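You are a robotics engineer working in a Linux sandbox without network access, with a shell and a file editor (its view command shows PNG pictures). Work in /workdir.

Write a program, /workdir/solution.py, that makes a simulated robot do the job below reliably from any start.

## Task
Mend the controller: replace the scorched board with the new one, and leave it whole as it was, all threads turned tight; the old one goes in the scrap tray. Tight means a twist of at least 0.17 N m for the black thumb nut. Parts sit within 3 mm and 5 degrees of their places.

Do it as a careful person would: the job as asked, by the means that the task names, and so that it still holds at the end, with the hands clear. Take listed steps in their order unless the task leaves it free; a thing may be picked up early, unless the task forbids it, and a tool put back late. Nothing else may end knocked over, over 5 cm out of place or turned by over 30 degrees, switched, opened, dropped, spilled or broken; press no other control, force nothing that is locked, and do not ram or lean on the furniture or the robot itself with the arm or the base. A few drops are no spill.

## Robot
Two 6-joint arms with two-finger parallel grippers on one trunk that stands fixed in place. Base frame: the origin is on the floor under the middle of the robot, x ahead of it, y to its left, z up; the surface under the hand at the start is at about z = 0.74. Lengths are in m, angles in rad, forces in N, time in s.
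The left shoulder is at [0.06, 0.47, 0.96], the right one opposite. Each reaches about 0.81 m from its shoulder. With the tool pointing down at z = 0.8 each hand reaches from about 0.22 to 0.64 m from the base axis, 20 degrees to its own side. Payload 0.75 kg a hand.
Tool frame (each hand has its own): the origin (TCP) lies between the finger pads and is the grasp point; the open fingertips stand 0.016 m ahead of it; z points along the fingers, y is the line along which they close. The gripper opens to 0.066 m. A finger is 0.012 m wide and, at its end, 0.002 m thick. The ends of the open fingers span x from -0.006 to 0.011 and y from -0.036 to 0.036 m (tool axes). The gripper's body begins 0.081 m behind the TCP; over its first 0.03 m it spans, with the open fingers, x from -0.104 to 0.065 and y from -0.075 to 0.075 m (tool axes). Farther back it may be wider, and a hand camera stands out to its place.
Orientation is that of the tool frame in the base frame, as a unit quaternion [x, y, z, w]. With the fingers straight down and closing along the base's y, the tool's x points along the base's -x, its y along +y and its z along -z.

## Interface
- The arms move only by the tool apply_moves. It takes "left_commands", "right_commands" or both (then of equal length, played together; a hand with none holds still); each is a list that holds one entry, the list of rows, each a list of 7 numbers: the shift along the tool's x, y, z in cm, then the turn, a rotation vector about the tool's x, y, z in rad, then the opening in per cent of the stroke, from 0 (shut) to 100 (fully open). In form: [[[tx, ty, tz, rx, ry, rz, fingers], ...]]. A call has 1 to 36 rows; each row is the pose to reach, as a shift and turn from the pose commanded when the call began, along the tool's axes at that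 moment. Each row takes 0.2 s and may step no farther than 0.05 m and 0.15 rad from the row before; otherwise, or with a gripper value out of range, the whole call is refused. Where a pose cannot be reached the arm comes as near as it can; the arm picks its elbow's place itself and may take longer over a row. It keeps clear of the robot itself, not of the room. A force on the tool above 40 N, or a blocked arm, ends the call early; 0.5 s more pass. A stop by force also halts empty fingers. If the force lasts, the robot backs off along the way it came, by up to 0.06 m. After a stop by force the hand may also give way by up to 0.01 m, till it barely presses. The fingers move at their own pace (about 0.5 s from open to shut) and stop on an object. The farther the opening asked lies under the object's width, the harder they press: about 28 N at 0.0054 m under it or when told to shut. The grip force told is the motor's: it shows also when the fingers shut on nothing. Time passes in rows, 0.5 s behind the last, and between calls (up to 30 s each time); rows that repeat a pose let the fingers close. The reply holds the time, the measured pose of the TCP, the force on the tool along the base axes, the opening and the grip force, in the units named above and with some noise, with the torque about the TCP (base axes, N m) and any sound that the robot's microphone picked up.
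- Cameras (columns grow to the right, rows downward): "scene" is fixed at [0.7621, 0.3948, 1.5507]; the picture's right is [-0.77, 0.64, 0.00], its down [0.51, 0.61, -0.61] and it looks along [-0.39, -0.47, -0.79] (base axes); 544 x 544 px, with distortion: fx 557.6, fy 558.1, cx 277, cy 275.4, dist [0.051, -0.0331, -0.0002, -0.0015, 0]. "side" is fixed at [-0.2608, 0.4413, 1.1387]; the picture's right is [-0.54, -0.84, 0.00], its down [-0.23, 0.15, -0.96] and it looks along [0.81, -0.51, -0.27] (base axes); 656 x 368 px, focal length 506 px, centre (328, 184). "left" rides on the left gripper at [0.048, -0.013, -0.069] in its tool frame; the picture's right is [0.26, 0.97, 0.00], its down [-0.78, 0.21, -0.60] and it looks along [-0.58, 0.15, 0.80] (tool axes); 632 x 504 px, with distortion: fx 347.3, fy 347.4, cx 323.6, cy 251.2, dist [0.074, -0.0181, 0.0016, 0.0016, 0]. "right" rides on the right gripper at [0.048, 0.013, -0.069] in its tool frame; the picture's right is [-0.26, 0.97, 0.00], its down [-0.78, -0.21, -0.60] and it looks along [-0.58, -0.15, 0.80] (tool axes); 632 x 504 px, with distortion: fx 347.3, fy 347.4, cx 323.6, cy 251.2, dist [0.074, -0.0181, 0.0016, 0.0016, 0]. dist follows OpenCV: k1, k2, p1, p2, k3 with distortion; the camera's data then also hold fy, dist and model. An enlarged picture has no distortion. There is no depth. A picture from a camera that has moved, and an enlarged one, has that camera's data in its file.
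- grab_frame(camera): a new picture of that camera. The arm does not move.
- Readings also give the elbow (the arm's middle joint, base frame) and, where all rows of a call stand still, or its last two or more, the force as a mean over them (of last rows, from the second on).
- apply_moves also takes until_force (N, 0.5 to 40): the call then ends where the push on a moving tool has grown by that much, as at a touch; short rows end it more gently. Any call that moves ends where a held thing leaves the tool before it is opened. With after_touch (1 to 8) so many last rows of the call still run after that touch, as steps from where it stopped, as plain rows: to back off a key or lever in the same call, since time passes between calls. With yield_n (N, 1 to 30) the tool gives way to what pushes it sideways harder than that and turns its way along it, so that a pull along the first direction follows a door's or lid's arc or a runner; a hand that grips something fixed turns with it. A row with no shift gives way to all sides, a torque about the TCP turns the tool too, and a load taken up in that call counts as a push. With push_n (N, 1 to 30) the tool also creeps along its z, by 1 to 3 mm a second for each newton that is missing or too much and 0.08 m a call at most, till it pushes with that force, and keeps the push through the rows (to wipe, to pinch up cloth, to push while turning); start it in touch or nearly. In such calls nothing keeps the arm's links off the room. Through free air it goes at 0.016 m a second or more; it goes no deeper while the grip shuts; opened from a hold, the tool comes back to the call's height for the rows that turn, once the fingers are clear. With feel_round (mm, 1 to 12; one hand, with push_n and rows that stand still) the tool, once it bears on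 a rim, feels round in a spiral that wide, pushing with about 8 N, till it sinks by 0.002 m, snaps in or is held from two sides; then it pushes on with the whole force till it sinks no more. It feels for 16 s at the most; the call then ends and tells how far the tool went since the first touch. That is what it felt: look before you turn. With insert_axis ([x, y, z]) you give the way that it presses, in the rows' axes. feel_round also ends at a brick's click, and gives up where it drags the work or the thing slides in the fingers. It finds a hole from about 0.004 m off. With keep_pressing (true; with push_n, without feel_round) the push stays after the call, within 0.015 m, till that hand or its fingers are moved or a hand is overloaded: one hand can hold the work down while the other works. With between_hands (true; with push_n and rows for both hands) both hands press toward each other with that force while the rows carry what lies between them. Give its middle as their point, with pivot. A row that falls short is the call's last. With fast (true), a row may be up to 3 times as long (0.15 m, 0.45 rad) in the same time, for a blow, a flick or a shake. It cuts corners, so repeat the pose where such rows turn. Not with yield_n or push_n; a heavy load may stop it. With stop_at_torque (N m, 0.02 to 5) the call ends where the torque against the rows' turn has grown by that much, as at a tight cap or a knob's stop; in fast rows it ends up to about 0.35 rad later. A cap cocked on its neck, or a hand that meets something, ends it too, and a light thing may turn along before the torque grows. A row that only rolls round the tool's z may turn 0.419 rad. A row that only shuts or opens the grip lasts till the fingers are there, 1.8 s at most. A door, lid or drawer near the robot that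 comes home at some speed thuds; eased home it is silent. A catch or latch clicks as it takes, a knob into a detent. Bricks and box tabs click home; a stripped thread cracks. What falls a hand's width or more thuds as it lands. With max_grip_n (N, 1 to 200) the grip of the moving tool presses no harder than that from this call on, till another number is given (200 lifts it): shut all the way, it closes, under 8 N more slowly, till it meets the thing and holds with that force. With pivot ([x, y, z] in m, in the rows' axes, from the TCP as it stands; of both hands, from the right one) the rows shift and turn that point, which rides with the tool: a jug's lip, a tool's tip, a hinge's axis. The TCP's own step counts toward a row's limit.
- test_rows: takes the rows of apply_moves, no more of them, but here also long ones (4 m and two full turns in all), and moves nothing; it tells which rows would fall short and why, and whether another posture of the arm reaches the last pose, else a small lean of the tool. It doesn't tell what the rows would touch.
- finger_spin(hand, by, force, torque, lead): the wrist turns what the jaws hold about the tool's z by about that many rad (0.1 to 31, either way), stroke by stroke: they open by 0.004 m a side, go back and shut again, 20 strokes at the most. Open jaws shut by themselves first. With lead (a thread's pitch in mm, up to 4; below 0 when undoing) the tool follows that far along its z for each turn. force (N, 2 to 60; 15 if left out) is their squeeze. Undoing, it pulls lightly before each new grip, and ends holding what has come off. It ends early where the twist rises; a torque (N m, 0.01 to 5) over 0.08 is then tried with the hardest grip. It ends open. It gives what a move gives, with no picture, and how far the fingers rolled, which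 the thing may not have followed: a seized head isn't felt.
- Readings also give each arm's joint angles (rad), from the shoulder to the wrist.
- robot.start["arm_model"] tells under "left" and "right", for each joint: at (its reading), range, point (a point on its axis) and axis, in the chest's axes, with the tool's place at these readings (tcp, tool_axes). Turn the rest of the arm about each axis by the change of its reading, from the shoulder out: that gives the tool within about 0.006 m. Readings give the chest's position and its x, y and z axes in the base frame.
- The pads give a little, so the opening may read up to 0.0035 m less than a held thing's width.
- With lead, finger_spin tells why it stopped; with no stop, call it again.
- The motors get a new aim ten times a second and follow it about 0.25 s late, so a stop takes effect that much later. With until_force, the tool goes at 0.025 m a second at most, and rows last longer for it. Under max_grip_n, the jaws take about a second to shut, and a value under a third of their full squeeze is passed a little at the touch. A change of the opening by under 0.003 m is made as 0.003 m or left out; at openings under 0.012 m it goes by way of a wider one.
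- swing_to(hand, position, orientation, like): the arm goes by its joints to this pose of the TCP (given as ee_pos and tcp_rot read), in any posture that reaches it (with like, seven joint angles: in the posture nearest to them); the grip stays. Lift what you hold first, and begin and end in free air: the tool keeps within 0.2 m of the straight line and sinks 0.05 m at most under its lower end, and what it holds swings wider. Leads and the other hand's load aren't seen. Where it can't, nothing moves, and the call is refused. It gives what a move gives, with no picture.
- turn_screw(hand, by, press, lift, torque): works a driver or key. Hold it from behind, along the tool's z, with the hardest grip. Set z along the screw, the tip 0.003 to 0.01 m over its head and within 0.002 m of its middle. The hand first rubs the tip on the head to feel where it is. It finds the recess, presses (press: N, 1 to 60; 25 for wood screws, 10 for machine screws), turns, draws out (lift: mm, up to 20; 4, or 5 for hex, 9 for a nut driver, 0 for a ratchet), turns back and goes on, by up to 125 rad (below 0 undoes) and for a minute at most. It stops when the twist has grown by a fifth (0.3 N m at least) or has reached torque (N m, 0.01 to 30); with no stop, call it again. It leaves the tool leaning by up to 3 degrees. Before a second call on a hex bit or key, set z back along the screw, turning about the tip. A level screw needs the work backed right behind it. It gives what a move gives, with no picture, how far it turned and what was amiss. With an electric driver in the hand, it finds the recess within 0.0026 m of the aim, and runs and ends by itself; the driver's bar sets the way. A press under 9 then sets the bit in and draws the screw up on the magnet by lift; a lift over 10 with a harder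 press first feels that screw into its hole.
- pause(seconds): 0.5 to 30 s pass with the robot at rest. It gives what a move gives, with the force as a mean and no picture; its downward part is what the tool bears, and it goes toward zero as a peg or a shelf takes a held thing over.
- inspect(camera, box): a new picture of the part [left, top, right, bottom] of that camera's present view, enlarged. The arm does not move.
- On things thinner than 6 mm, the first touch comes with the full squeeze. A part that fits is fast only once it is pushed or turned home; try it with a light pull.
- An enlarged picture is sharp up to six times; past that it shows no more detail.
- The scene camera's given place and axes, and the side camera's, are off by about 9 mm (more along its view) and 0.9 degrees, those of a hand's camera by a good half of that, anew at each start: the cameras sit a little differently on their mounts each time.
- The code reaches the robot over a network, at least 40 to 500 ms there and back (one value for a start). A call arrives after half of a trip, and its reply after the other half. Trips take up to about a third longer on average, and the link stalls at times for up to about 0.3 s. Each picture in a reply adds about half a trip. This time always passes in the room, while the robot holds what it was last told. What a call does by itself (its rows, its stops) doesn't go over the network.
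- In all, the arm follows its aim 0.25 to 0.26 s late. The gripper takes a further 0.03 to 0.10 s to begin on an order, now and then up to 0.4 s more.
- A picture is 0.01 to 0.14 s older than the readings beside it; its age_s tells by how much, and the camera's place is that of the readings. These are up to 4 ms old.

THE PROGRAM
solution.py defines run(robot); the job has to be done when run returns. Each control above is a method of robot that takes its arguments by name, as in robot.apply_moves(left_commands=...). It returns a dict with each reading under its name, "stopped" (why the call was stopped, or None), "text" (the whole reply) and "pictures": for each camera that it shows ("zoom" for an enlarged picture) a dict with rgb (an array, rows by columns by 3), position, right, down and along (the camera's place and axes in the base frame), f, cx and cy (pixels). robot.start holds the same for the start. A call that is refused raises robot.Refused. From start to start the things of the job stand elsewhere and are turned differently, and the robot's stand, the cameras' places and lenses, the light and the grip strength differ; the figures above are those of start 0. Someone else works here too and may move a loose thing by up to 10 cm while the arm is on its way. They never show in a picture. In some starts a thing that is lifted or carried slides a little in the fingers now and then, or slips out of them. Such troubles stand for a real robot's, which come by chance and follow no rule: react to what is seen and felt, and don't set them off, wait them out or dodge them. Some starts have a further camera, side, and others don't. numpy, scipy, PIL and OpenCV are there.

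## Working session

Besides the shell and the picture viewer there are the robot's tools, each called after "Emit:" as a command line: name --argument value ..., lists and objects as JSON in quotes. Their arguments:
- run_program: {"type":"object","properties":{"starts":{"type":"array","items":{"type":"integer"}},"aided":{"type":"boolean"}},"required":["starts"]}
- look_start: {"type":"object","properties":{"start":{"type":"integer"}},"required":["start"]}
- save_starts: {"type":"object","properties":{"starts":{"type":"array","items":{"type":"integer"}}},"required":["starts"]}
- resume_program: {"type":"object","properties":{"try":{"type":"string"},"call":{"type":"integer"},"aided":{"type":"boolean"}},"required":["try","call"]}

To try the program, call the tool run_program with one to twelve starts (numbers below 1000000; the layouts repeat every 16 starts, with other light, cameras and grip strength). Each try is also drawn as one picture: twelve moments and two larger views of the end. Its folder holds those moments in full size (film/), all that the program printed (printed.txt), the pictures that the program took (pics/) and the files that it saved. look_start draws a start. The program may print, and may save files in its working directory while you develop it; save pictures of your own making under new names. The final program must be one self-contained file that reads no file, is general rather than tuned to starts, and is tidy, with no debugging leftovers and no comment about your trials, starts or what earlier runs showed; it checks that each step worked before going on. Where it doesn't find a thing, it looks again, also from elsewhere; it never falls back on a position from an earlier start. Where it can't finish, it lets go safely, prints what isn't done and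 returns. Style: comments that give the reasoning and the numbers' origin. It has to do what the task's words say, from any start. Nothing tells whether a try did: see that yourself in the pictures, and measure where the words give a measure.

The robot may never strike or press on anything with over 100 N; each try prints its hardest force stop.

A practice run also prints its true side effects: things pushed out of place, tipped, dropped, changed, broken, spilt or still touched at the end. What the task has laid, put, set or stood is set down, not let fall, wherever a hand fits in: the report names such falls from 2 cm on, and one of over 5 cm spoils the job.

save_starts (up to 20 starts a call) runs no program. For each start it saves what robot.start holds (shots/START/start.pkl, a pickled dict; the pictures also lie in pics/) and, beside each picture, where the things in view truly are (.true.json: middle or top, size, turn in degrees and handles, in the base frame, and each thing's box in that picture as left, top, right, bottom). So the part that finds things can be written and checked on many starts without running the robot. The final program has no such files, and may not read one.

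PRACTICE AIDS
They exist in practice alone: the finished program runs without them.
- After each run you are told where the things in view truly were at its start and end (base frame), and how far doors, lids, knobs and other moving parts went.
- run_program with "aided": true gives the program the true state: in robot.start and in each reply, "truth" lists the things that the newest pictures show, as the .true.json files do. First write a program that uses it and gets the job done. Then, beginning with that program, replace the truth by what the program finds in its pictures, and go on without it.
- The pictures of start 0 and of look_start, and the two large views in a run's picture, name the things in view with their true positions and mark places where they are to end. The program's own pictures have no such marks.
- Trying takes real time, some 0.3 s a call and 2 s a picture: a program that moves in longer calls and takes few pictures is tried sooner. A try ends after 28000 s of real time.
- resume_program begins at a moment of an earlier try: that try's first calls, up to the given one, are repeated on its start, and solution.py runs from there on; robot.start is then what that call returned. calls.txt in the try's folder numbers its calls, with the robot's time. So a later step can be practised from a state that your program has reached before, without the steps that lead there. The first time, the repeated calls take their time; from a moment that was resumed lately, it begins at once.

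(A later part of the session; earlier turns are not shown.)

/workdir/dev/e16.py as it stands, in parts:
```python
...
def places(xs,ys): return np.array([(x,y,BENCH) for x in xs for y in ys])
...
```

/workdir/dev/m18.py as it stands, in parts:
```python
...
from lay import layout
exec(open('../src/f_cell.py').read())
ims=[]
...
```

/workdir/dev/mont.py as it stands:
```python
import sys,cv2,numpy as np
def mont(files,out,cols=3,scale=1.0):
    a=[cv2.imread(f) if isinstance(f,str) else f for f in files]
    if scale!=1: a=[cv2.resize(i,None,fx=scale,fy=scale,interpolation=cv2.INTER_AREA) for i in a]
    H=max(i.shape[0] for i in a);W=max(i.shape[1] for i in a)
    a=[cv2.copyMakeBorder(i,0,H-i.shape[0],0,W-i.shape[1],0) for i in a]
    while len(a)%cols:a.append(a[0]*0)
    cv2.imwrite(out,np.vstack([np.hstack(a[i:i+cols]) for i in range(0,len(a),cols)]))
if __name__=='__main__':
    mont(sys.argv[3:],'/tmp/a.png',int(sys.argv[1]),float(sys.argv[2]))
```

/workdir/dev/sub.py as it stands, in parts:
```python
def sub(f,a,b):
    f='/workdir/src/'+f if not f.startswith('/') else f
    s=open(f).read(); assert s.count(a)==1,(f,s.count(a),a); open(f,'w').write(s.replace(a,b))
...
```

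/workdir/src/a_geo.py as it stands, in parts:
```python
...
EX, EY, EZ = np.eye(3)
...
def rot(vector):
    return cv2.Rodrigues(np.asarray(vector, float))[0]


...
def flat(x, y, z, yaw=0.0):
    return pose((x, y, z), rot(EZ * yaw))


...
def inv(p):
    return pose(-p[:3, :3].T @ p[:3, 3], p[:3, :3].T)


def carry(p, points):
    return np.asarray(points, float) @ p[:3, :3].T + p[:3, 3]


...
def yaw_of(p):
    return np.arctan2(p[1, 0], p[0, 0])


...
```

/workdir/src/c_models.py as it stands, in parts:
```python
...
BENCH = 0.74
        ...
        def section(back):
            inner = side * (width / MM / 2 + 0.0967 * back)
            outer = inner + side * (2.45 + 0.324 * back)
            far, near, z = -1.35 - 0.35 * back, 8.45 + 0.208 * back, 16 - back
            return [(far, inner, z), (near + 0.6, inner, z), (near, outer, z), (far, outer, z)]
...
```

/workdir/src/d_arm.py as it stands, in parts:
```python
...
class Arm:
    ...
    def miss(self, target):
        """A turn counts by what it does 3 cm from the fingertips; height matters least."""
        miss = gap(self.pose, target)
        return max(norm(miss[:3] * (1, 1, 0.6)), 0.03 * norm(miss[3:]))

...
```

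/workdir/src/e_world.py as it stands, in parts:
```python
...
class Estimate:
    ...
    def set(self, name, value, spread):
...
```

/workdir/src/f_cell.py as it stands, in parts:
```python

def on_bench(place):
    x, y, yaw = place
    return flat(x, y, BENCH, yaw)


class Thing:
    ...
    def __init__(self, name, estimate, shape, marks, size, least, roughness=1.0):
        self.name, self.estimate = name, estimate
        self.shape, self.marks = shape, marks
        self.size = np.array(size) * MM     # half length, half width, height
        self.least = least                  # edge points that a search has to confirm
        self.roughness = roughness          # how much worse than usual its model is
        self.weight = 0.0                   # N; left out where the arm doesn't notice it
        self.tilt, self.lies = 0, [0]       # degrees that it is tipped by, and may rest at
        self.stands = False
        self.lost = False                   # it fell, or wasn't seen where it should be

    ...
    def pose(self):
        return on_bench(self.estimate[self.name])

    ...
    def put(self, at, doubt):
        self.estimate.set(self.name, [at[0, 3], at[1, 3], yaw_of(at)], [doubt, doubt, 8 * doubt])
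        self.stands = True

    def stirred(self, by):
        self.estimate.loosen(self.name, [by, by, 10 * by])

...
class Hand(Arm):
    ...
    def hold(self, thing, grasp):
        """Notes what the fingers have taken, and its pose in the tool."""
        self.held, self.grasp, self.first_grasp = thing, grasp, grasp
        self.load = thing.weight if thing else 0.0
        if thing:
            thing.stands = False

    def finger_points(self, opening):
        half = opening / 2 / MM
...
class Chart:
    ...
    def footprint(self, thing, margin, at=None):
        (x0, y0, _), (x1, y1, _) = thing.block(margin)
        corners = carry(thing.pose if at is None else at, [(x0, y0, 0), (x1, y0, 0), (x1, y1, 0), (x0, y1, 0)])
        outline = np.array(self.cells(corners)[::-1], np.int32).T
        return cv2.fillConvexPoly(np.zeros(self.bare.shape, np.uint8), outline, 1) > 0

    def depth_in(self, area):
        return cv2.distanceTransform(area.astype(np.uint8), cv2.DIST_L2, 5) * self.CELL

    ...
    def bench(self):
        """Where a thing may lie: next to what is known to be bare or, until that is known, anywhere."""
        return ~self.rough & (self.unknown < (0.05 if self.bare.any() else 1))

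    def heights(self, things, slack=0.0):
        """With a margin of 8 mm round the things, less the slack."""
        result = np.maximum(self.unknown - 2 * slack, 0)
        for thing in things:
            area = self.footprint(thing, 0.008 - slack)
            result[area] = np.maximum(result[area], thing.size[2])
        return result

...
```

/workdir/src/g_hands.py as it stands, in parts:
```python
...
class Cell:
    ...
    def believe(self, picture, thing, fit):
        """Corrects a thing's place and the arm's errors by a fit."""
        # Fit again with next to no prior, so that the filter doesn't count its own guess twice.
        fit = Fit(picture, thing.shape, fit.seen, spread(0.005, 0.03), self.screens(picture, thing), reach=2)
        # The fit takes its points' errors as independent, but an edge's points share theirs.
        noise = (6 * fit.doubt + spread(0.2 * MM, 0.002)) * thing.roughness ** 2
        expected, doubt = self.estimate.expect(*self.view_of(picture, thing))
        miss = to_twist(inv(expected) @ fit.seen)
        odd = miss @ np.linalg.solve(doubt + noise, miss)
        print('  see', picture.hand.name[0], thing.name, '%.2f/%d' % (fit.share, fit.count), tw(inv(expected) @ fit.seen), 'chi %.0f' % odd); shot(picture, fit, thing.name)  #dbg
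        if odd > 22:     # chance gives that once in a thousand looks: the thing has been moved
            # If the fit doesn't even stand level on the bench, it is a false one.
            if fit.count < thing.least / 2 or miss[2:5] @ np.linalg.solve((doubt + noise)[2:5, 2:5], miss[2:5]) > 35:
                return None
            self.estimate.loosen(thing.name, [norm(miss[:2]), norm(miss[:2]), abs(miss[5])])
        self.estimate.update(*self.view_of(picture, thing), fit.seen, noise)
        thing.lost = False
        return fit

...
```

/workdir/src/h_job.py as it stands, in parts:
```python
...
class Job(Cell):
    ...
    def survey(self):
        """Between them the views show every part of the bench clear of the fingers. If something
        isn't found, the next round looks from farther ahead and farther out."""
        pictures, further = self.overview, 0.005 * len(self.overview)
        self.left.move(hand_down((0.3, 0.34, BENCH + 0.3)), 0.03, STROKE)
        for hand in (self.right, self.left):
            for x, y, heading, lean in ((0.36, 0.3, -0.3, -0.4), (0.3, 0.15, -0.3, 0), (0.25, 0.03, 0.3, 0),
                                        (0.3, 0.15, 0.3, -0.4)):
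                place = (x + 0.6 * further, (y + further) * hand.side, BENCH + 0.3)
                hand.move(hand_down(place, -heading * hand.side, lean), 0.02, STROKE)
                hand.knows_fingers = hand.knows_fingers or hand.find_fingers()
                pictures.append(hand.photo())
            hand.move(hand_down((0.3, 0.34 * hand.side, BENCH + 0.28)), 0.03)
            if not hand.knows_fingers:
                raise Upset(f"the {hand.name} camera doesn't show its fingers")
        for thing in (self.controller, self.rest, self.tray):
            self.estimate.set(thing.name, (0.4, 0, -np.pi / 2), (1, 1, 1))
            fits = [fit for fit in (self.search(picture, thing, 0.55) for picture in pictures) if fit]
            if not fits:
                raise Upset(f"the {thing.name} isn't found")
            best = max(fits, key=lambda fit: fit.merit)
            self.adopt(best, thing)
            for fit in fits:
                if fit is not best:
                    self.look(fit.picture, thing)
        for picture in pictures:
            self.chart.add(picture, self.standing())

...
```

```bash
cd /workdir && cat src/d_arm.py dev/dbg2.py dev/x_slip.py dev/sum dev/sum2; ls runs | tail -12
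```

```text
# ---------------------------------------------------------------------------
# Moving: soft joints with friction, whose readings are some degrees off.
# ---------------------------------------------------------------------------

STROKE = 0.066
JOINTS = [0, 1, 3, 4, 5, 6]         # the third of the seven readings is a dummy
JITTER = np.array([1.2, 1.5, 2, 3, 3, 3]) * 1e-3    # chance error of a joint's resting place
STIFFNESS = np.array([200, 265, 350, 65, 90, 22])   # N m / rad: motor torque over the lag
ELBOW_STRAIGHT = np.arctan2(0.06, 0.30)             # the upper arm is cranked by 0.06 m
DOWN = np.diag([-1.0, 1.0, -1.0])   # fingers down, closing along y


class Upset(Exception):
    """A step didn't go as meant. It may be tried again after a fresh look."""


class Trouble(Exception):
    """A step didn't work, and trying again is no use."""


def hand_down(place, heading=0.0, lean=0.0, flipped=False):
    """A tool's pose. The fingers point down, or lean their tips toward the heading, and close
    across it. The camera trails behind them, unless the hand is flipped."""
    return pose(place, rot(EZ * heading) @ rot(-EY * lean) @ DOWN @ rot(EZ * np.pi * flipped))


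def gap(a, b):
    """The twist, in base axes and about a's origin, that takes pose a to pose b."""
    return np.r_[b[:3, 3] - a[:3, 3], rotvec(b[:3, :3] @ a[:3, :3].T)]


class Chain:
    """An arm's kinematics, from the model that the robot gives."""

    def __init__(self, model, chest):
        self.rest = np.array(model["at"])[JOINTS]
        self.limits = np.array(model["range"])[JOINTS]
        self.limits[3] = np.clip(self.limits[3], -2, 2)     # the forearm is never to turn over
        self.points = np.array(model["point"])[JOINTS] + chest
        self.axes = unit(np.array(model["axis"])[JOINTS])
        u, _, v = np.linalg.svd(np.array(model["tool_axes"]).T)
        self.tool = pose(np.array(model["tcp"]) + chest, u @ v)
        self.shoulder, elbow, wrist = self.points[[1, 2, 4]]
        self.span = norm(elbow - self.shoulder) + norm(wrist - elbow)
        self.wrist = carry(inv(self.tool), wrist)

    def unfold(self, angles):
        """The tool's pose, and each joint's point and axis."""
        link, points, axes = np.eye(4), [], []
        for point, axis, turn in zip(self.points, self.axes, angles - self.rest):
            points.append(carry(link, point))
            axes.append(link[:3, :3] @ axis)
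            spin = rot(axis * turn)
            link = link @ pose(point - spin @ point, spin)
        return link @ self.tool, np.array(points), np.array(axes)

    def forward(self, angles):
        return self.unfold(angles)[0]

    def rates(self, angles):
        tool, points, axes = self.unfold(angles)
        return tool, np.vstack([np.cross(axes, tool[:3, 3] - points).T, axes.T])

    def solve(self, target, seed):
        """The angles nearest to the seed for a pose, or the nearest that the elbow allows."""
        angles = np.array(seed, float)
        for _ in range(40):
            tool, rates = self.rates(angles)
            step = np.linalg.solve(rates.T @ rates + 1e-6 * np.eye(6), rates.T @ gap(tool, target))
            before = angles
            angles = angles + step / max(1, np.abs(step).max() / 0.4)
            angles[2] = max(angles[2], ELBOW_STRAIGHT + 0.02)
            if np.abs(angles - before).max() < 1e-6:
                break
        return angles


class Arm:
    """Takes a hand to true poses.

    The estimator supplies what the readings are off by (`error`: six joint offsets and a
    shift). Friction lets each joint stop short of its aim on either side, by up to 0.02 rad
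    at the shoulder, which is 12 mm at the hand. So every row aims beyond its goal by that
    play, joint by joint, and the play is learnt from where the joints come to rest.
    """

    def __init__(self, robot, name, estimate):
        self.robot, self.name, self.estimate = robot, name, estimate
        self.side = 1 if name == "left" else -1
        self.chain = Chain(robot.start["arm_model"][name], np.array(robot.start["chest position"]))
        self.take(robot.start)
        self.aim = self.chain.forward(self.angles)
        self.opening = self.width
        self.load = 0.0
        self.heard = ""
        self.play = np.c_[np.zeros(6), np.ones(6)]
        self.play_doubt = np.array([np.diag([0.005, 0.25]) ** 2] * 6)

    def take(self, reply):
        self.reply = reply
        self.read = pose(reply[self.name + "_ee_pos"],
                         Rotation.from_quat(reply[self.name + "_tcp_rot"]).as_matrix())
        self.angles = self.refined(np.array(reply[self.name + "_joint angles"])[JOINTS], self.read)
        self.width = reply[self.name + "_width"]
        self.force = np.array(reply.get(self.name + "_mean force", reply[self.name + "_contact_force"]))
        self.torque = np.array(reply[self.name + "_moment"]) @ self.read[:3, 2]

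    def refined(self, angles, read):
        """Joint angles refined by a pose that was read, each weighed by its noise: 0.12 mm
        and 1.2 mrad for the pose, 0.6 mrad for an angle."""
        tool, rates = self.chain.rates(angles)
        noise = rates @ rates.T * 0.6e-3 ** 2 + spread(0.12 * MM, 1.2e-3)
        return angles + 0.6e-3 ** 2 * rates.T @ np.linalg.solve(noise, gap(tool, read))

    @property
    def error(self):
        return self.estimate[self.name]

    def pose_at(self, angles, error=None):
        error = self.error if error is None else error
        return pose(error[6:]) @ self.chain.forward(angles + error[:6])

    @property
    def pose(self):
        return self.pose_at(self.angles)

    def angles_for(self, target, seed=None):
        """The readings at a true pose, elbow up, and with the wrist's roll within its range.
        A pose that is out of reach is drawn toward the shoulder."""
        target = pose(-self.error[6:]) @ target
        way = carry(target, self.chain.wrist) - self.chain.shoulder
        target = pose(unit(way) * min(self.chain.span - 0.002 - norm(way), 0)) @ target
        if seed is None:
            seed = np.array([-self.side * np.arctan2(way[1], way[0]), 0.4, 1.3, 0, 1.4, 0])
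            seed[5] = rotvec(inv(self.chain.forward(seed)) @ target)[2]
        angles = self.chain.solve(target, seed + self.error[:6]) - self.error[:6]
        angles[5] = wrap(angles[5])
        return angles

    def ease(self, target):
        """How far (m) a pose lies within reach. An angle to spare counts 0.1 m a radian, be it
        to a joint's limit or to the straight wrist, where two joints would fight."""
        spare = self.chain.span - norm(carry(target, self.chain.wrist) - self.chain.shoulder)
        if spare < 0:
            return spare
        angles = self.angles_for(target)
        low, high = self.chain.limits.T
        return min(spare, 0.1 * min(*(angles - low), *(high - angles), angles[4] - 0.15))

    def overhang(self, at):
        """How far out from the shoulder the wrist is at a pose."""
        return norm((carry(at, self.chain.wrist) - self.chain.shoulder)[:2])

    def usual_play(self, angles):
        """Half the play of each joint; the shoulder's grows with the arm's overhang."""
        return np.array([0.002, 0.004 + 0.028 * self.overhang(self.chain.forward(angles)), 0.005, 0.0015, 0.003, 0.0015])

    def lead(self, angles, force):
        """How far the aims have to lead the joints for the hand to exert a force."""
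        return self.chain.rates(angles)[1][:3].T @ force / STIFFNESS

    def call(self, rows, **options):
        """Plays rows of twists from the present aim; tells whether they ran to their end."""
        fingers = float(np.clip(100 * self.opening / STROKE, 0, 100))
        rows = [[*(row * np.array([100, 100, 100, 1, 1, 1])).round(5).tolist(), fingers] for row in rows]
        try:
            self.take(self.robot.apply_moves(**{self.name + "_commands": [rows]}, **options))
        except self.robot.Refused as refusal:
            raise Upset(f"a move was refused ({refusal})") from refusal
        self.heard += "".join(line for line in self.reply["text"].splitlines() if "heard" in line)
        if self.reply["stopped"]:
            # After a stop the robot aims at where the hand is.
            self.aim = self.chain.forward(self.angles + self.play[:, 0])
            self.play_doubt[:, 0, 0] += 0.008 ** 2
        return not self.reply["stopped"]

    def send(self, aims, opening=None, **options):
        """Plays joint aims as rows, with rows put in where a step would be too long."""
        self.opening = self.opening if opening is None else opening
        poses, last = [], self.aim
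        for aim in np.clip(aims, *(self.chain.limits + (0.01, -0.01)).T):
            step = to_twist(inv(last) @ self.chain.forward(aim))
            count = int(max(norm(step[:3]) / 0.045, norm(step[3:]) / 0.14)) + 1
            poses += [last @ from_twist(step * (k + 1) / count) for k in range(count)]
            last = poses[-1]
        while poses:
            turned = np.cumsum([norm(gap(a, b)[3:]) for a, b in zip([self.aim] + poses, poses)])
            count = min(36, int(np.sum(turned < 3.0)))
            if not self.call([to_twist(inv(self.aim) @ p) for p in poses[:count]], **options):
                raise Upset(f"the {self.name} hand was {self.reply['stopped']}")
            self.aim, poses = poses[count - 1], poses[count:]

    def roll(self, by, opening=None, step=0.41, **options):
        """Sets the fingers, and then turns the last joint alone, so that the others stay where
        their friction holds them. Tells whether the turn ran to its end, or to a torque."""
        count = int(abs(by) / step) + 1
        shares = np.arange(1, count + 1) / count
        if opening is not None:
            self.opening, shares = opening, np.r_[0, 0, shares]
        done = self.call([np.r_[np.zeros(5), by * share] for share in shares], **options)
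        if done:
            self.aim = self.aim @ flat(0, 0, 0, by)
        elif "torque" not in self.reply["stopped"]:
            raise Upset(f"the {self.name} hand was {self.reply['stopped']}")
        return done

    def path(self, target, step=0.035, start=None):
        """Readings along a straight line. The turn follows the joints, so the roll can't wrap."""
        start = self.angles if start is None else start
        origin, goal = self.pose_at(start), self.angles_for(target)
        count = int(max(norm(gap(origin, target)[:3]) / step, np.abs(goal - start).max() / 0.11)) + 1
        angles = []
        for share in np.arange(1, count) / count:
            seed = start + share * (goal - start)
            place = origin[:3, 3] + share * (target[:3, 3] - origin[:3, 3])
            angles.append(self.angles_for(pose(place, self.pose_at(seed)[:3, :3]), seed))
        return np.array(angles + [goal])

    def follow(self, path, opening=None, free=True, relax=True):
        """One pass along a path of readings. In free air it also teaches the play."""
        start = self.angles
        steps = np.diff(np.vstack([start, path]), axis=0)
        half = self.usual_play(path[-1])
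        ways = np.sign(steps) * (np.abs(path[-1] - start) + np.abs(steps) > 0.06 * half)
        bearing = np.array([self.lead(angles, EZ * self.load) for angles in path])
        middle, reach = self.play[:, 0] + bearing, self.play[:, 1] * half
        # Take up the play first, so that all joints set off together. At the end let the aim
        # back to the middle of the play, where the joints don't creep on.
        aims = [start + middle[0] + 0.8 * ways[0] * reach, *(path + middle + ways * reach)]
        aims += [aims[-1]] * 2 + [path[-1] + middle[-1]] * relax
        self.send(aims, opening)
        self.play_doubt[:, 0, 0] += (0.0005 + 0.006 * min(np.abs(path[-1] - start)[:3].max(), 1)) ** 2
        for j in range(6) if free else ():
            way, moved = ways[-1, j], self.angles[j] - start[j]
            if len(path) < 3 and abs(moved) > 0.001:
                way = np.sign(moved)
            if way:
                lead = way * max(way * aims[-1][j], way * aims[-2][j]) - self.angles[j] - bearing[-1, j]
                rates, doubt = np.array([1, way * half[j]]), self.play_doubt[j]
                gain = doubt @ rates / (rates @ doubt @ rates + JITTER[j] ** 2)
                self.play[j] += gain * (lead - rates @ self.play[j])
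                self.play[j, 1] = np.clip(self.play[j, 1], 0.4, 1.8)
                self.play_doubt[j] = doubt - np.outer(gain, rates @ doubt) + np.diag([0, 0.02]) ** 2

    def miss(self, target):
        """A turn counts by what it does 3 cm from the fingertips; height matters least."""
        miss = gap(self.pose, target)
        return max(norm(miss[:3] * (1, 1, 0.6)), 0.03 * norm(miss[3:]))

    def move(self, target, within=0.01, opening=None, tries=5):
        """Goes straight to a true pose in free air, and corrects until it is that near (m).
        A load near the payload may be more than the shoulder lifts when it is far out. It then
        slides along the bench, so it is taken slowly, and its lag isn't mistaken for play."""
        for attempt in range(tries):
            if self.miss(target) < within and (attempt or opening is None):
                break
            self.follow(self.path(target, 0.008 if self.load else 0.035), opening, free=not self.load)

    def ease_to(self, target, relax=True):
        """One slow pass toward a pose, where the hand may meet something on the way."""
        self.follow(self.path(target, 0.003), free=False, relax=relax)

    def press(self, force, at=None):
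        """Pushes straight down (N), over and above the joints' friction, or stops pushing."""
        angles = self.angles if at is None else self.angles_for(at, self.angles)
        lead = self.lead(angles, -EZ * force)
        friction = np.tanh(lead / 0.002) * self.play[:, 1] * self.usual_play(angles)
        last, aim = self.chain.solve(self.aim, self.angles), angles + self.play[:, 0] + lead + friction
        self.send([last + (aim - last) * min(k / 3, 1) for k in range(1, 7)])

    def wiggle(self, sway, turn, axes):
        """Sways the fingertips along two level axes (m each) and twists them (rad), each at its
        own pace, about the present aim. The wrist alone does it, as it has the least friction."""
        middle = self.chain.solve(self.aim, self.angles)
        rates = self.chain.rates(self.angles)[1][np.ix_([0, 1, 5], [3, 4, 5])]
        beats = np.sin(2 * np.pi * np.arange(1, 25)[:, None] * np.array([4, 3, 5]) / 24)
        twists = np.c_[(beats[:, :2] * sway) @ axes[:2, :2].T, beats[:, 2] * turn]
        self.send(middle + np.pad(np.linalg.solve(rates, twists.T).T, ((0, 0), (3, 0))))

    def grip(self, opening, force=200):
        """Sets the fingers; 200 N lifts the limit on their squeeze."""
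        self.send([self.chain.solve(self.aim, self.angles)] * 4, opening, max_grip_n=force)

import pickle, builtins, io, time, traceback
np.set_printoptions(precision=1, suppress=True, linewidth=250)
CALLS=[0];SHOT=[0]
def print(*a,**k):
    with open('log.txt','a') as f: builtins.print(*a,file=f,**k)
def tw(p):
    t=to_twist(p) if np.shape(p)==(4,4) else np.array(p)
    return '[%.1f %.1f %.1f | %.1f %.1f %.1f]'%tuple(t*[1e3,1e3,1e3,1/DEG,1/DEG,1/DEG])
def shot(picture,fit,tag):
    im=np.ascontiguousarray(picture.rgb[:,:,::-1])
    if fit is not None and hasattr(fit,'hits') and len(fit.hits)==len(fit.trace.pixels):
        for p,h in zip(fit.trace.pixels,fit.hits): im[int(round(p[1])),int(round(p[0]))]=(0,255,0) if h else (0,0,255)
    if fit is not None: open('seen.txt','a').write('%d %s %s\n'%(SHOT[0]+1,tag.replace(' ','_'),' '.join('%.6f'%v for v in to_twist(fit.seen))))
    SHOT[0]+=1;cv2.imwrite('s%03d_c%d_%s.jpg'%(SHOT[0],CALLS[0],tag.replace(' ','_')),im,[1,92])
class Proxy:
    def __init__(s,r): s.r=r;s.start=r.start;s.Refused=r.Refused;s.t=0
    def __getattr__(s,n):
        def f(**k):
            out=getattr(s.r,n)(**k);CALLS[0]+=1;s.t=out.get('t',s.t)
            if n=='apply_moves':
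                if out['stopped']: print('  STOP',CALLS[0],out['stopped'][:150])
                h=[l for l in out['text'].splitlines() if 'heard' in l]
                if h: print('  HEARD',CALLS[0],h)
            return out
        return f
class P(pickle.Pickler):
    def persistent_id(s,o):
        if isinstance(o,Proxy): return 'robot'
        if isinstance(o,type) and globals().get(o.__name__) is o and o.__module__==Job.__module__: return o.__name__
def checkpoint(job,name):
    if job.__dict__.get('step_no',0): job.overview=[]
    with open(name,'wb') as f: P(f).dump((job,CALLS[0]))
def thaw(path,robot):
    class U(pickle.Unpickler):
        def persistent_load(s,i): return robot if i=='robot' else globals()[i]
    job,CALLS[0]=U(open(path,'rb')).load()
    if 'mend' in globals(): mend(job)
    return job
_attempt=Job.attempt
def attempt(job,step,*a,**k):
    n=job.__dict__.get('step_no',0);checkpoint(job,'ck%d.pkl'%n);print('=== step',n,job.steps()[n][0],'call',CALLS[0],'t',job.robot.t,'cpu %.0f'%time.process_time())
    _attempt(job,step,*a,**k);job.step_no=n+1
Job.attempt=attempt
def run(robot):
    robot=Proxy(robot)
    job=thaw(RESUME,robot) if RESUME else Job(robot)
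    try:
        for name,step in job.steps()[job.__dict__.get('step_no',0):UNTIL]: job.attempt(step)
        checkpoint(job,'ck%d.pkl'%job.step_no);print('=== end',job.step_no,'call',CALLS[0],'t',robot.t)
        if 'extra' in globals(): extra(job)
    except Exception: print(traceback.format_exc()[-900:]);builtins.print('FAILED at step',job.__dict__.get('step_no',0))
_follow=Arm.follow;DROPPED=set();JOB=[None]
def follow(hand,path,*a,**k):
    part=hand.held;job=JOB[0]
    if isinstance(part,Part) and (job.step_no,) not in DROPPED and not part.tilt and norm((hand.pose_at(path[-1])-hand.pose)[:2,3])>0.04:
        DROPPED.add((job.step_no,));rng=np.random.default_rng(int(abs(hand.pose[0,3])*1e7))
        share=rng.uniform(0,1);start=hand.angles
        fine=hand.path(hand.pose_at(path[-1]),0.003);n=int(share*len(fine))
        if n>1: _follow(hand,hand.path(hand.pose_at(fine[n])),free=False)
        print('FORCED',part.name,'%.2f'%share,'in controller',tw(inv(job.controller.pose)@hand.pose@hand.grasp))
        hand.grip(STROKE);hand.grip(0)
        raise Upset('forced drop')
    _follow(hand,path,*a,**k)
Arm.follow=follow
_steps=Job.steps
def steps(job):
    JOB[0]=job
    return [(n,(lambda:None) if i in (5,6,7,8,12) else s) for i,(n,s) in enumerate(_steps(job))]
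Job.steps=steps
#!/bin/bash
# usage: sum N  (last N runs)
cd /workdir; for d in $(ls -d runs/*/ | tail -${1:-4}); do echo "## $d $(grep -E '^=== ' $d/log.txt | tail -1)"; grep -nE "Trying|DROP|Upset|Trouble|Error|STOP.*(force|left the|block)|HEARD.*(thud|crack)|isn't done|Not done" $d/log.txt | cut -c1-${2:-150} | head -${3:-12}; done
#!/bin/bash
cd /workdir; for d in $(ls -d runs/*/ | tail -${1:-4}); do echo "## $d $(grep -E '^=== ' $d/log.txt | tail -1)"; grep -nE "FORCED|Trying|located|parking 2 F|Trouble:|Error|STOP.*(force|left the|block)|Not done" $d/log.txt | grep -v "forced drop" | sed -E 's/ 740.0 \| -?0.0 -?0.0//; s/\] \[.*//; s/(FORCED.*) in controller (.*) \|.*/\1 \2/; s/Trying again, since//; s/\.[0-9] / /g; s/: +/:/' | cut -c1-${2:-80} | tr '\n' ';'; echo; done
048_start124
048_start125
048_start126
048_start127
049_start0
049_start1
049_start2
049_start3
049_start4
049_start5
049_start6
049_start8
```

```bash
cd /workdir && cp -r src old/src6 && cat dev/off.py && for n in 0 1 2 3 4 5 8; do echo "## $n"; grep -nE "FORCED" runs/049_start$n/log.txt | tail -1 | cut -c1-120; ls runs/049_start$n | grep -E "NONE|MISS" | tail -22 | tr '\n' ' '; echo; done
```

```text
import sys,pickle,json,glob,os,builtins
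sys.path.insert(0,'/workdir/dev')
from mont import mont
_dv=open('/workdir/dev/dv.py').read()
for f in sorted(glob.glob('/workdir/src/[a-h]_*.py')): exec(compile(open(f).read(),f,'exec'))
exec(_dv[_dv.index('_casts={}'):_dv.index("exec(open('/workdir/dev/dbg.py')")])
np.set_printoptions(precision=3, suppress=True, linewidth=200)
def tw(p):
    t=to_twist(p) if np.shape(p)==(4,4) else np.array(p)
    return '[%.1f %.1f %.1f | %.1f %.1f %.1f]'%tuple(t*[1e3,1e3,1e3,1/DEG,1/DEG,1/DEG])
def shot(*a): pass
def thaw(run,n):
    class U(pickle.Unpickler):
        def persistent_load(s,i): return None if i=='robot' else globals()[i]
    return U(open('/workdir/runs/%s/ck%d.pkl'%(run,n),'rb')).load()[0]
def photo_of(job,f,width):
    p=load(f);hand=job.left if 'left' in os.path.basename(f) else job.right
    p.hand=hand;p.angles=hand.chain.solve(p.told@inv(hand.mount),hand.angles);p.angles[5]=wrap(p.angles[5])
    p.fingers=Shape().join(finger_shape(width),hand.eye).solids
    return p
def raw_of(shotfile):
    """the raw picture that a debug shot was drawn on"""
    d=os.path.dirname(shotfile);s=cv2.resize(cv2.imread(shotfile),(60,48),interpolation=cv2.INTER_AREA).astype(float)
    if d not in _raws: _raws[d]={f:cv2.resize(load(f).rgb[:,:,::-1],(60,48),interpolation=cv2.INTER_AREA).astype(float) for f in sorted(glob.glob(d+'/pics/*_right.png')+glob.glob(d+'/pics/*_left.png'))}
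    return min(_raws[d],key=lambda f:np.abs(_raws[d][f]-s).mean())
_raws={}
## 0
60:FORCED left nut 0.05 in controller [-51.4 1.3 102.7 | 0.2 0.9 -62.6]
s031_c102_NONE.jpg s032_c104_NONE.jpg s033_c106_NONE.jpg s034_c108_NONE.jpg s035_c110_NONE.jpg s037_c114_NONE.jpg s038_c116_NONE.jpg s039_c119_NONE.jpg s040_c121_NONE.jpg s041_c124_NONE.jpg s042_c127_NONE.jpg s043_c130_NONE.jpg s044_c132_NONE.jpg s045_c135_NONE.jpg s046_c137_NONE.jpg s047_c140_NONE.jpg s048_c143_NONE.jpg 
## 1
64:FORCED left nut 0.52 in controller [59.7 -10.6 106.2 | 0.4 0.9 -164.7]
s032_c114_NONE.jpg s033_c116_NONE.jpg s034_c118_NONE.jpg s035_c120_NONE.jpg s036_c122_NONE.jpg s037_c124_NONE.jpg s039_c129_NONE.jpg s040_c131_NONE.jpg s041_c134_NONE.jpg s042_c137_NONE.jpg s043_c140_NONE.jpg s044_c143_NONE.jpg s045_c146_NONE.jpg s046_c149_NONE.jpg s047_c151_NONE.jpg s048_c153_NONE.jpg s049_c155_NONE.jpg 
## 2
123:FORCED hood 0.17 in controller [51.6 -9.8 99.4 | -0.0 -0.3 12.6]
s051_c183_MISS.jpg s052_c185_NONE.jpg s053_c187_NONE.jpg s054_c189_NONE.jpg s055_c191_NONE.jpg s056_c193_NONE.jpg s057_c195_NONE.jpg s058_c197_NONE.jpg s059_c199_NONE.jpg s061_c203_NONE.jpg s062_c205_NONE.jpg s063_c208_NONE.jpg s064_c211_NONE.jpg s066_c216_NONE.jpg s067_c218_NONE.jpg s068_c220_NONE.jpg s069_c222_NONE.jpg 
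## 3
324:FORCED left nut 0.62 in controller [-37.5 48.2 105.3 | 0.5 -0.0 90.0]
s058_c195_MISS.jpg s096_c352_MISS.jpg s103_c377_MISS.jpg s120_c443_NONE.jpg s137_c495_NONE.jpg s140_c502_NONE.jpg s141_c504_NONE.jpg s142_c507_NONE.jpg s143_c509_NONE.jpg s145_c515_NONE.jpg s146_c517_NONE.jpg s147_c520_NONE.jpg s148_c522_NONE.jpg s149_c524_NONE.jpg s150_c527_NONE.jpg s151_c529_NONE.jpg s152_c531_NONE.jpg 
## 4
69:FORCED left nut 0.47 in controller [44.0 -3.9 103.3 | 0.6 1.2 -150.1]
s036_c132_NONE.jpg s037_c134_NONE.jpg s038_c136_NONE.jpg s039_c138_NONE.jpg s040_c140_NONE.jpg s042_c146_NONE.jpg s043_c148_NONE.jpg s044_c150_NONE.jpg s045_c153_NONE.jpg s046_c156_NONE.jpg s047_c158_NONE.jpg s048_c161_NONE.jpg s049_c163_NONE.jpg s050_c165_NONE.jpg s051_c168_NONE.jpg s052_c170_NONE.jpg s053_c172_NONE.jpg 
## 5
59:FORCED left nut 0.55 in controller [65.7 -2.4 107.1 | 0.3 1.7 -172.2]
s007_c21_MISS.jpg s031_c102_NONE.jpg s032_c104_NONE.jpg s033_c106_NONE.jpg s034_c108_NONE.jpg s035_c110_NONE.jpg s036_c112_NONE.jpg s037_c114_NONE.jpg s038_c116_NONE.jpg s039_c118_NONE.jpg s040_c121_NONE.jpg s041_c123_NONE.jpg s042_c126_NONE.jpg s044_c131_NONE.jpg s045_c133_NONE.jpg s046_c135_NONE.jpg s047_c137_NONE.jpg s048_c139_NONE.jpg 
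## 8
126:FORCED hood 0.25 in controller [68.0 35.5 101.0 | -0.4 -0.3 14.8]
s059_c200_MISS.jpg s062_c206_NONE.jpg s063_c208_NONE.jpg s064_c210_NONE.jpg s065_c212_NONE.jpg s067_c216_NONE.jpg s069_c220_MISS.jpg s070_c225_MISS.jpg s072_c229_NONE.jpg s074_c233_MISS.jpg s075_c238_MISS.jpg s077_c242_NONE.jpg s079_c246_MISS.jpg s080_c251_MISS.jpg s082_c255_NONE.jpg s083_c257_NONE.jpg s084_c259_NONE.jpg s085_c261_NONE.jpg s086_c263_NONE.jpg s087_c265_NONE.jpg s088_c267_NONE.jpg s091_c273_MISS.jpg 
```

```bash
cd /workdir/runs && python3 ../dev/mont.py 4 0.55 049_start0/s031* 049_start1/s032* 049_start4/s036* 049_start5/s031* 049_start2/s052* 049_start8/s059* 049_start3/s137* 049_start3/s140* && sed -n 324,345p 049_start3/log.txt | cut -c1-130 && sed -n 126,150p 049_start8/log.txt | cut -c1-130
```

```text
FORCED left nut 0.62 in controller [-37.5 48.2 105.3 | 0.5 -0.0 90.0]
  HEARD 481 ['heard: thud']
Trying again, since forced drop.
DROP left nut [348.4 -37.4 846.0 | 0.4 -0.1 0.9]
  see r controller 0.79/308 [1.2 2.3 0.8 | 0.2 0.2 0.1] chi 1
  count 1 0.0
  lies left nut {0: '0.66/41', 52: '0.52/31', 90: None, 180: None}
  see r left nut 0.65/40 [-0.1 0.1 13.5 | -0.3 0.9 0.0] chi 1
  lies left nut {0: '0.73/26', 52: '0.53/32', 90: None, 180: None}
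  see r left nut 0.73/26 [-0.0 0.0 -15.9 | 0.7 -0.2 0.0] chi 1
  lies left nut {0: None, 52: None, 90: None, 180: None}
  lies left nut {0: '0.86/25', 52: '0.51/26', 90: None, 180: None}
  see r left nut 0.82/24 [-0.1 -0.2 -29.0 | 0.4 -0.1 0.0] chi 2
  lies left nut {0: None, 52: None, 90: '0.52/29', 180: None}
  see r left nut 0.51/28 [-0.3 -0.4 1.3 | -1.2 -0.1 0.2] chi 0
  lies left nut {0: None, 52: None, 90: None, 180: None}
  lies left nut {0: None, 52: None, 90: None, 180: None}
  lies left nut {0: None, 52: None, 90: None, 180: None}
  lies left nut {0: None, 52: None, 90: None, 180: None}
  lies left nut {0: '0.85/35', 52: '0.57/27', 90: None, 180: None}
  see l left nut 0.88/36 [-0.0 0.1 1.6 | -0.9 0.1 0.0] chi 0
  lies left nut {0: None, 52: None, 90: None, 180: None}
FORCED hood 0.25 in controller [68.0 35.5 101.0 | -0.4 -0.3 14.8]
Trying again, since forced drop.
DROP hood [350.7 -111.4 841.3 | -0.4 0.1 -74.7]
  MISS r controller 0.31/112
  lies hood {0: None, 90: None, 132: '0.50/225', 180: '0.61/152'}
  see r hood 0.52/235 [-0.4 -0.5 10.7 | -10.9 -1.2 -0.1] chi 271
  lies hood {0: None, 90: None, 132: None, 180: None}
  lies hood {0: None, 90: None, 132: None, 180: None}
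  lies hood {0: '0.52/139', 90: None, 132: None, 180: None}
  see r hood 0.52/139 [-2.2 -1.1 -5.9 | -7.3 0.1 -0.2] chi 14
  lies hood {0: None, 90: None, 132: None, 180: '0.57/146'}
  see r hood 0.64/164 [0.8 0.1 -11.9 | 1.3 -0.6 0.0] chi 29
  located hood 180 [431.2 -70.5 740.0 | -0.0 -0.0 -152.1]
  MISS r hood 0.43/80
Trying again, since the hood isn't where it was.
  MISS r controller 0.32/136
  lies hood {0: None, 90: None, 132: None, 180: '0.56/161'}
  see r hood 0.56/159 [-0.2 -0.2 -25.4 | 2.0 0.0 0.2] chi 69
  lies hood {0: '0.50/155', 90: None, 132: None, 180: None}
  see r hood 0.50/155 [0.0 0.0 -24.9 | -2.4 1.0 0.0] chi 63
  lies hood {0: None, 90: None, 132: None, 180: None}
  lies hood {0: None, 90: None, 132: None, 180: None}
  lies hood {0: None, 90: None, 132: None, 180: None}
  lies hood {0: None, 90: None, 132: None, 180: None}
  lies hood {0: '0.51/133', 90: None, 132: None, 180: None}
```

View /tmp/a.png

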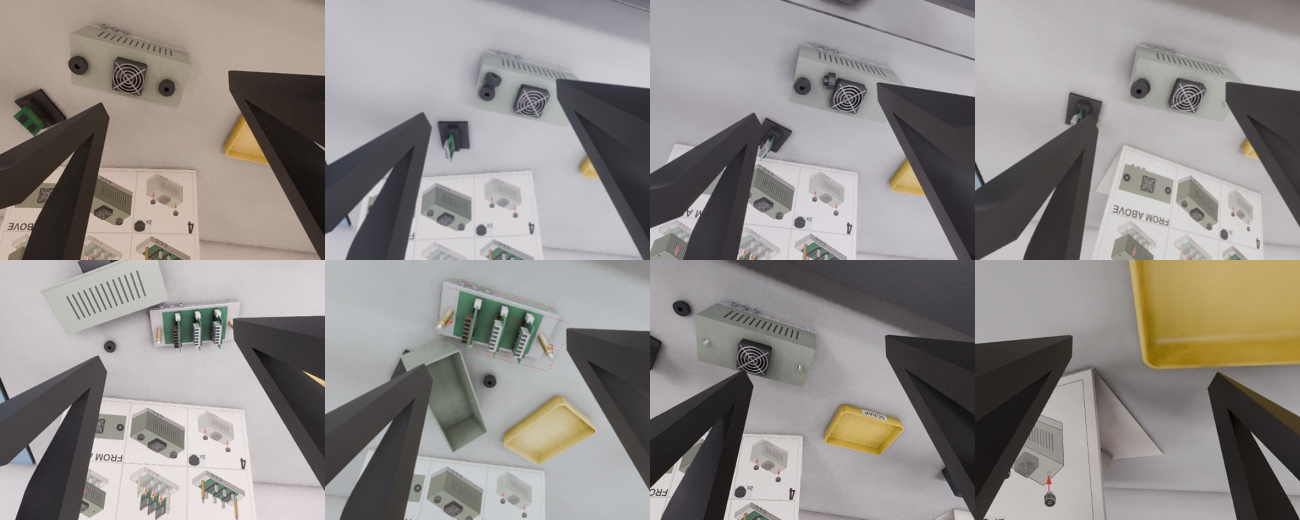

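```bash
cd /workdir && cat dev/sub.py && python3 - <<'E'
exec(open('dev/sub.py').read())
sub('f_cell.py','''def on_bench(place):
    x, y, yaw = place
    return flat(x, y, BENCH, yaw)
''','''def on_bench(place):
    """The last three numbers are zero, unless the thing has fallen onto another."""
    x, y, yaw, height, roll, pitch = place
    return flat(x, y, BENCH + height, yaw) @ pose(turn=rot((roll, pitch, 0)))
''')
sub('f_cell.py','''        self.stands = False
        self.lost = False ''','''        self.floor = 0.0                    # the height of what it lies on
        self.askew = False                  # it leans on something
        self.stands = False
        self.lost = False ''')
sub('f_cell.py','''        self.estimate.set(self.name, [at[0, 3], at[1, 3], yaw_of(at)], [doubt, doubt, 8 * doubt])
''','''        self.estimate.set(self.name, [at[0, 3], at[1, 3], yaw_of(at), self.floor, 0, 0],
                          np.r_[doubt, doubt, 8 * doubt, np.array([0.02, 0.3, 0.3]) * self.askew])
''')
sub('f_cell.py','''[by, by, 10 * by])''','''[by, by, 10 * by, 0, 0, 0])''')
sub('f_cell.py','''            thing.stands = False

    def finger''','''            thing.stands, thing.floor, thing.askew = False, 0.0, False

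    def finger''')
sub('f_cell.py','''    def depth_in(self''','''    def section(self, things, height, margin=0.0):
        """Where the things' solids pass through a level that high above the bench."""
        area = np.zeros(self.bare.shape, bool)
        for thing in things:
            near = self.footprint(thing, 0.01)
            points = carry(inv(thing.pose), self.places[near] + EZ * height)
            for planes in thing.shape.solids:
                room = margin * np.hypot(planes[:, 0], planes[:, 1]) - planes[:, 3]
                area[near] |= np.all(points @ planes[:, :3].T < room, axis=1)
        return area

    def depth_in(self''')
sub('f_cell.py','''np.maximum(result[area], thing.size[2])''','''np.maximum(result[area], thing.size[2] + thing.floor + 0.02 * thing.askew)''')
sub('g_hands.py','''abs(miss[5])])''','''abs(miss[5]), 0, 0, 0])''')
sub('h_job.py','''            self.estimate.set(thing.name, (0.4, 0, -np.pi / 2), (1, 1, 1))
''','''            thing.put(flat(0.4, 0, BENCH, -np.pi / 2), 1)
''')
E
grep -n "stands" src/*.py | cut -c1-170
```

```text
def sub(f,a,b):
    f='/workdir/src/'+f if not f.startswith('/') else f
    s=open(f).read(); assert s.count(a)==1,(f,s.count(a),a); open(f,'w').write(s.replace(a,b))
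def between(f,a,b,new):
    f='/workdir/src/'+f
    s=open(f).read(); i=s.index(a); j=s.index(b,i) if b else len(s); open(f,'w').write(s[:i]+new+s[j:])
src/b_vis.py:371:    """The likeliest few of the given places and yaws for a thing that stands on the bench.
src/c_models.py:4:# The parts, in mm, as measured in enlarged pictures. Each stands on z = 0.
src/c_models.py:55:    """What stands out of the hood: the hole, the thread and its tapered tip."""
src/e_world.py:9:    A thing that stands on the bench has x, y and yaw. Seeing it gives six numbers, so the
src/f_cell.py:22:        self.stands = False
src/f_cell.py:36:        self.stands = True
src/f_cell.py:108:            thing.stands, thing.floor, thing.askew = False, 0.0, False
src/f_cell.py:242:        # Whatever else stands there is taken to rise as steeply as the leaflet, and as high.
src/g_hands.py:24:        return [thing for thing in self.things if thing.stands and thing not in but]
src/g_hands.py:285:        """Stands the held thing on the bench, and makes sure that it stands."""
src/h_job.py:8:THREAD = (STUD_TOP - PLINTH - HOOD_HEIGHT) * MM     # what stands out of the hood
src/h_job.py:195:        if self.controller.stands:
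src/h_job.py:319:        if part.stands and not part.covers(busy, 0.01, part.pose):
src/h_job.py:552:            # It stands in its guides, but isn't home yet.
src/h_job.py:583:        """How far the new board stands above its seat, in the picture of a fit of the controller."""
src/h_job.py:726:                self.nuts_on[stud], nut.stands, nut.lost = THREAD - PITCH, False, False
src/h_job.py:740:            self.hood.stands = self.hood.lost = False
src/h_job.py:764:        if self.workplace is not None and self.hood_on and self.controller.stands and not self.right.held:
```

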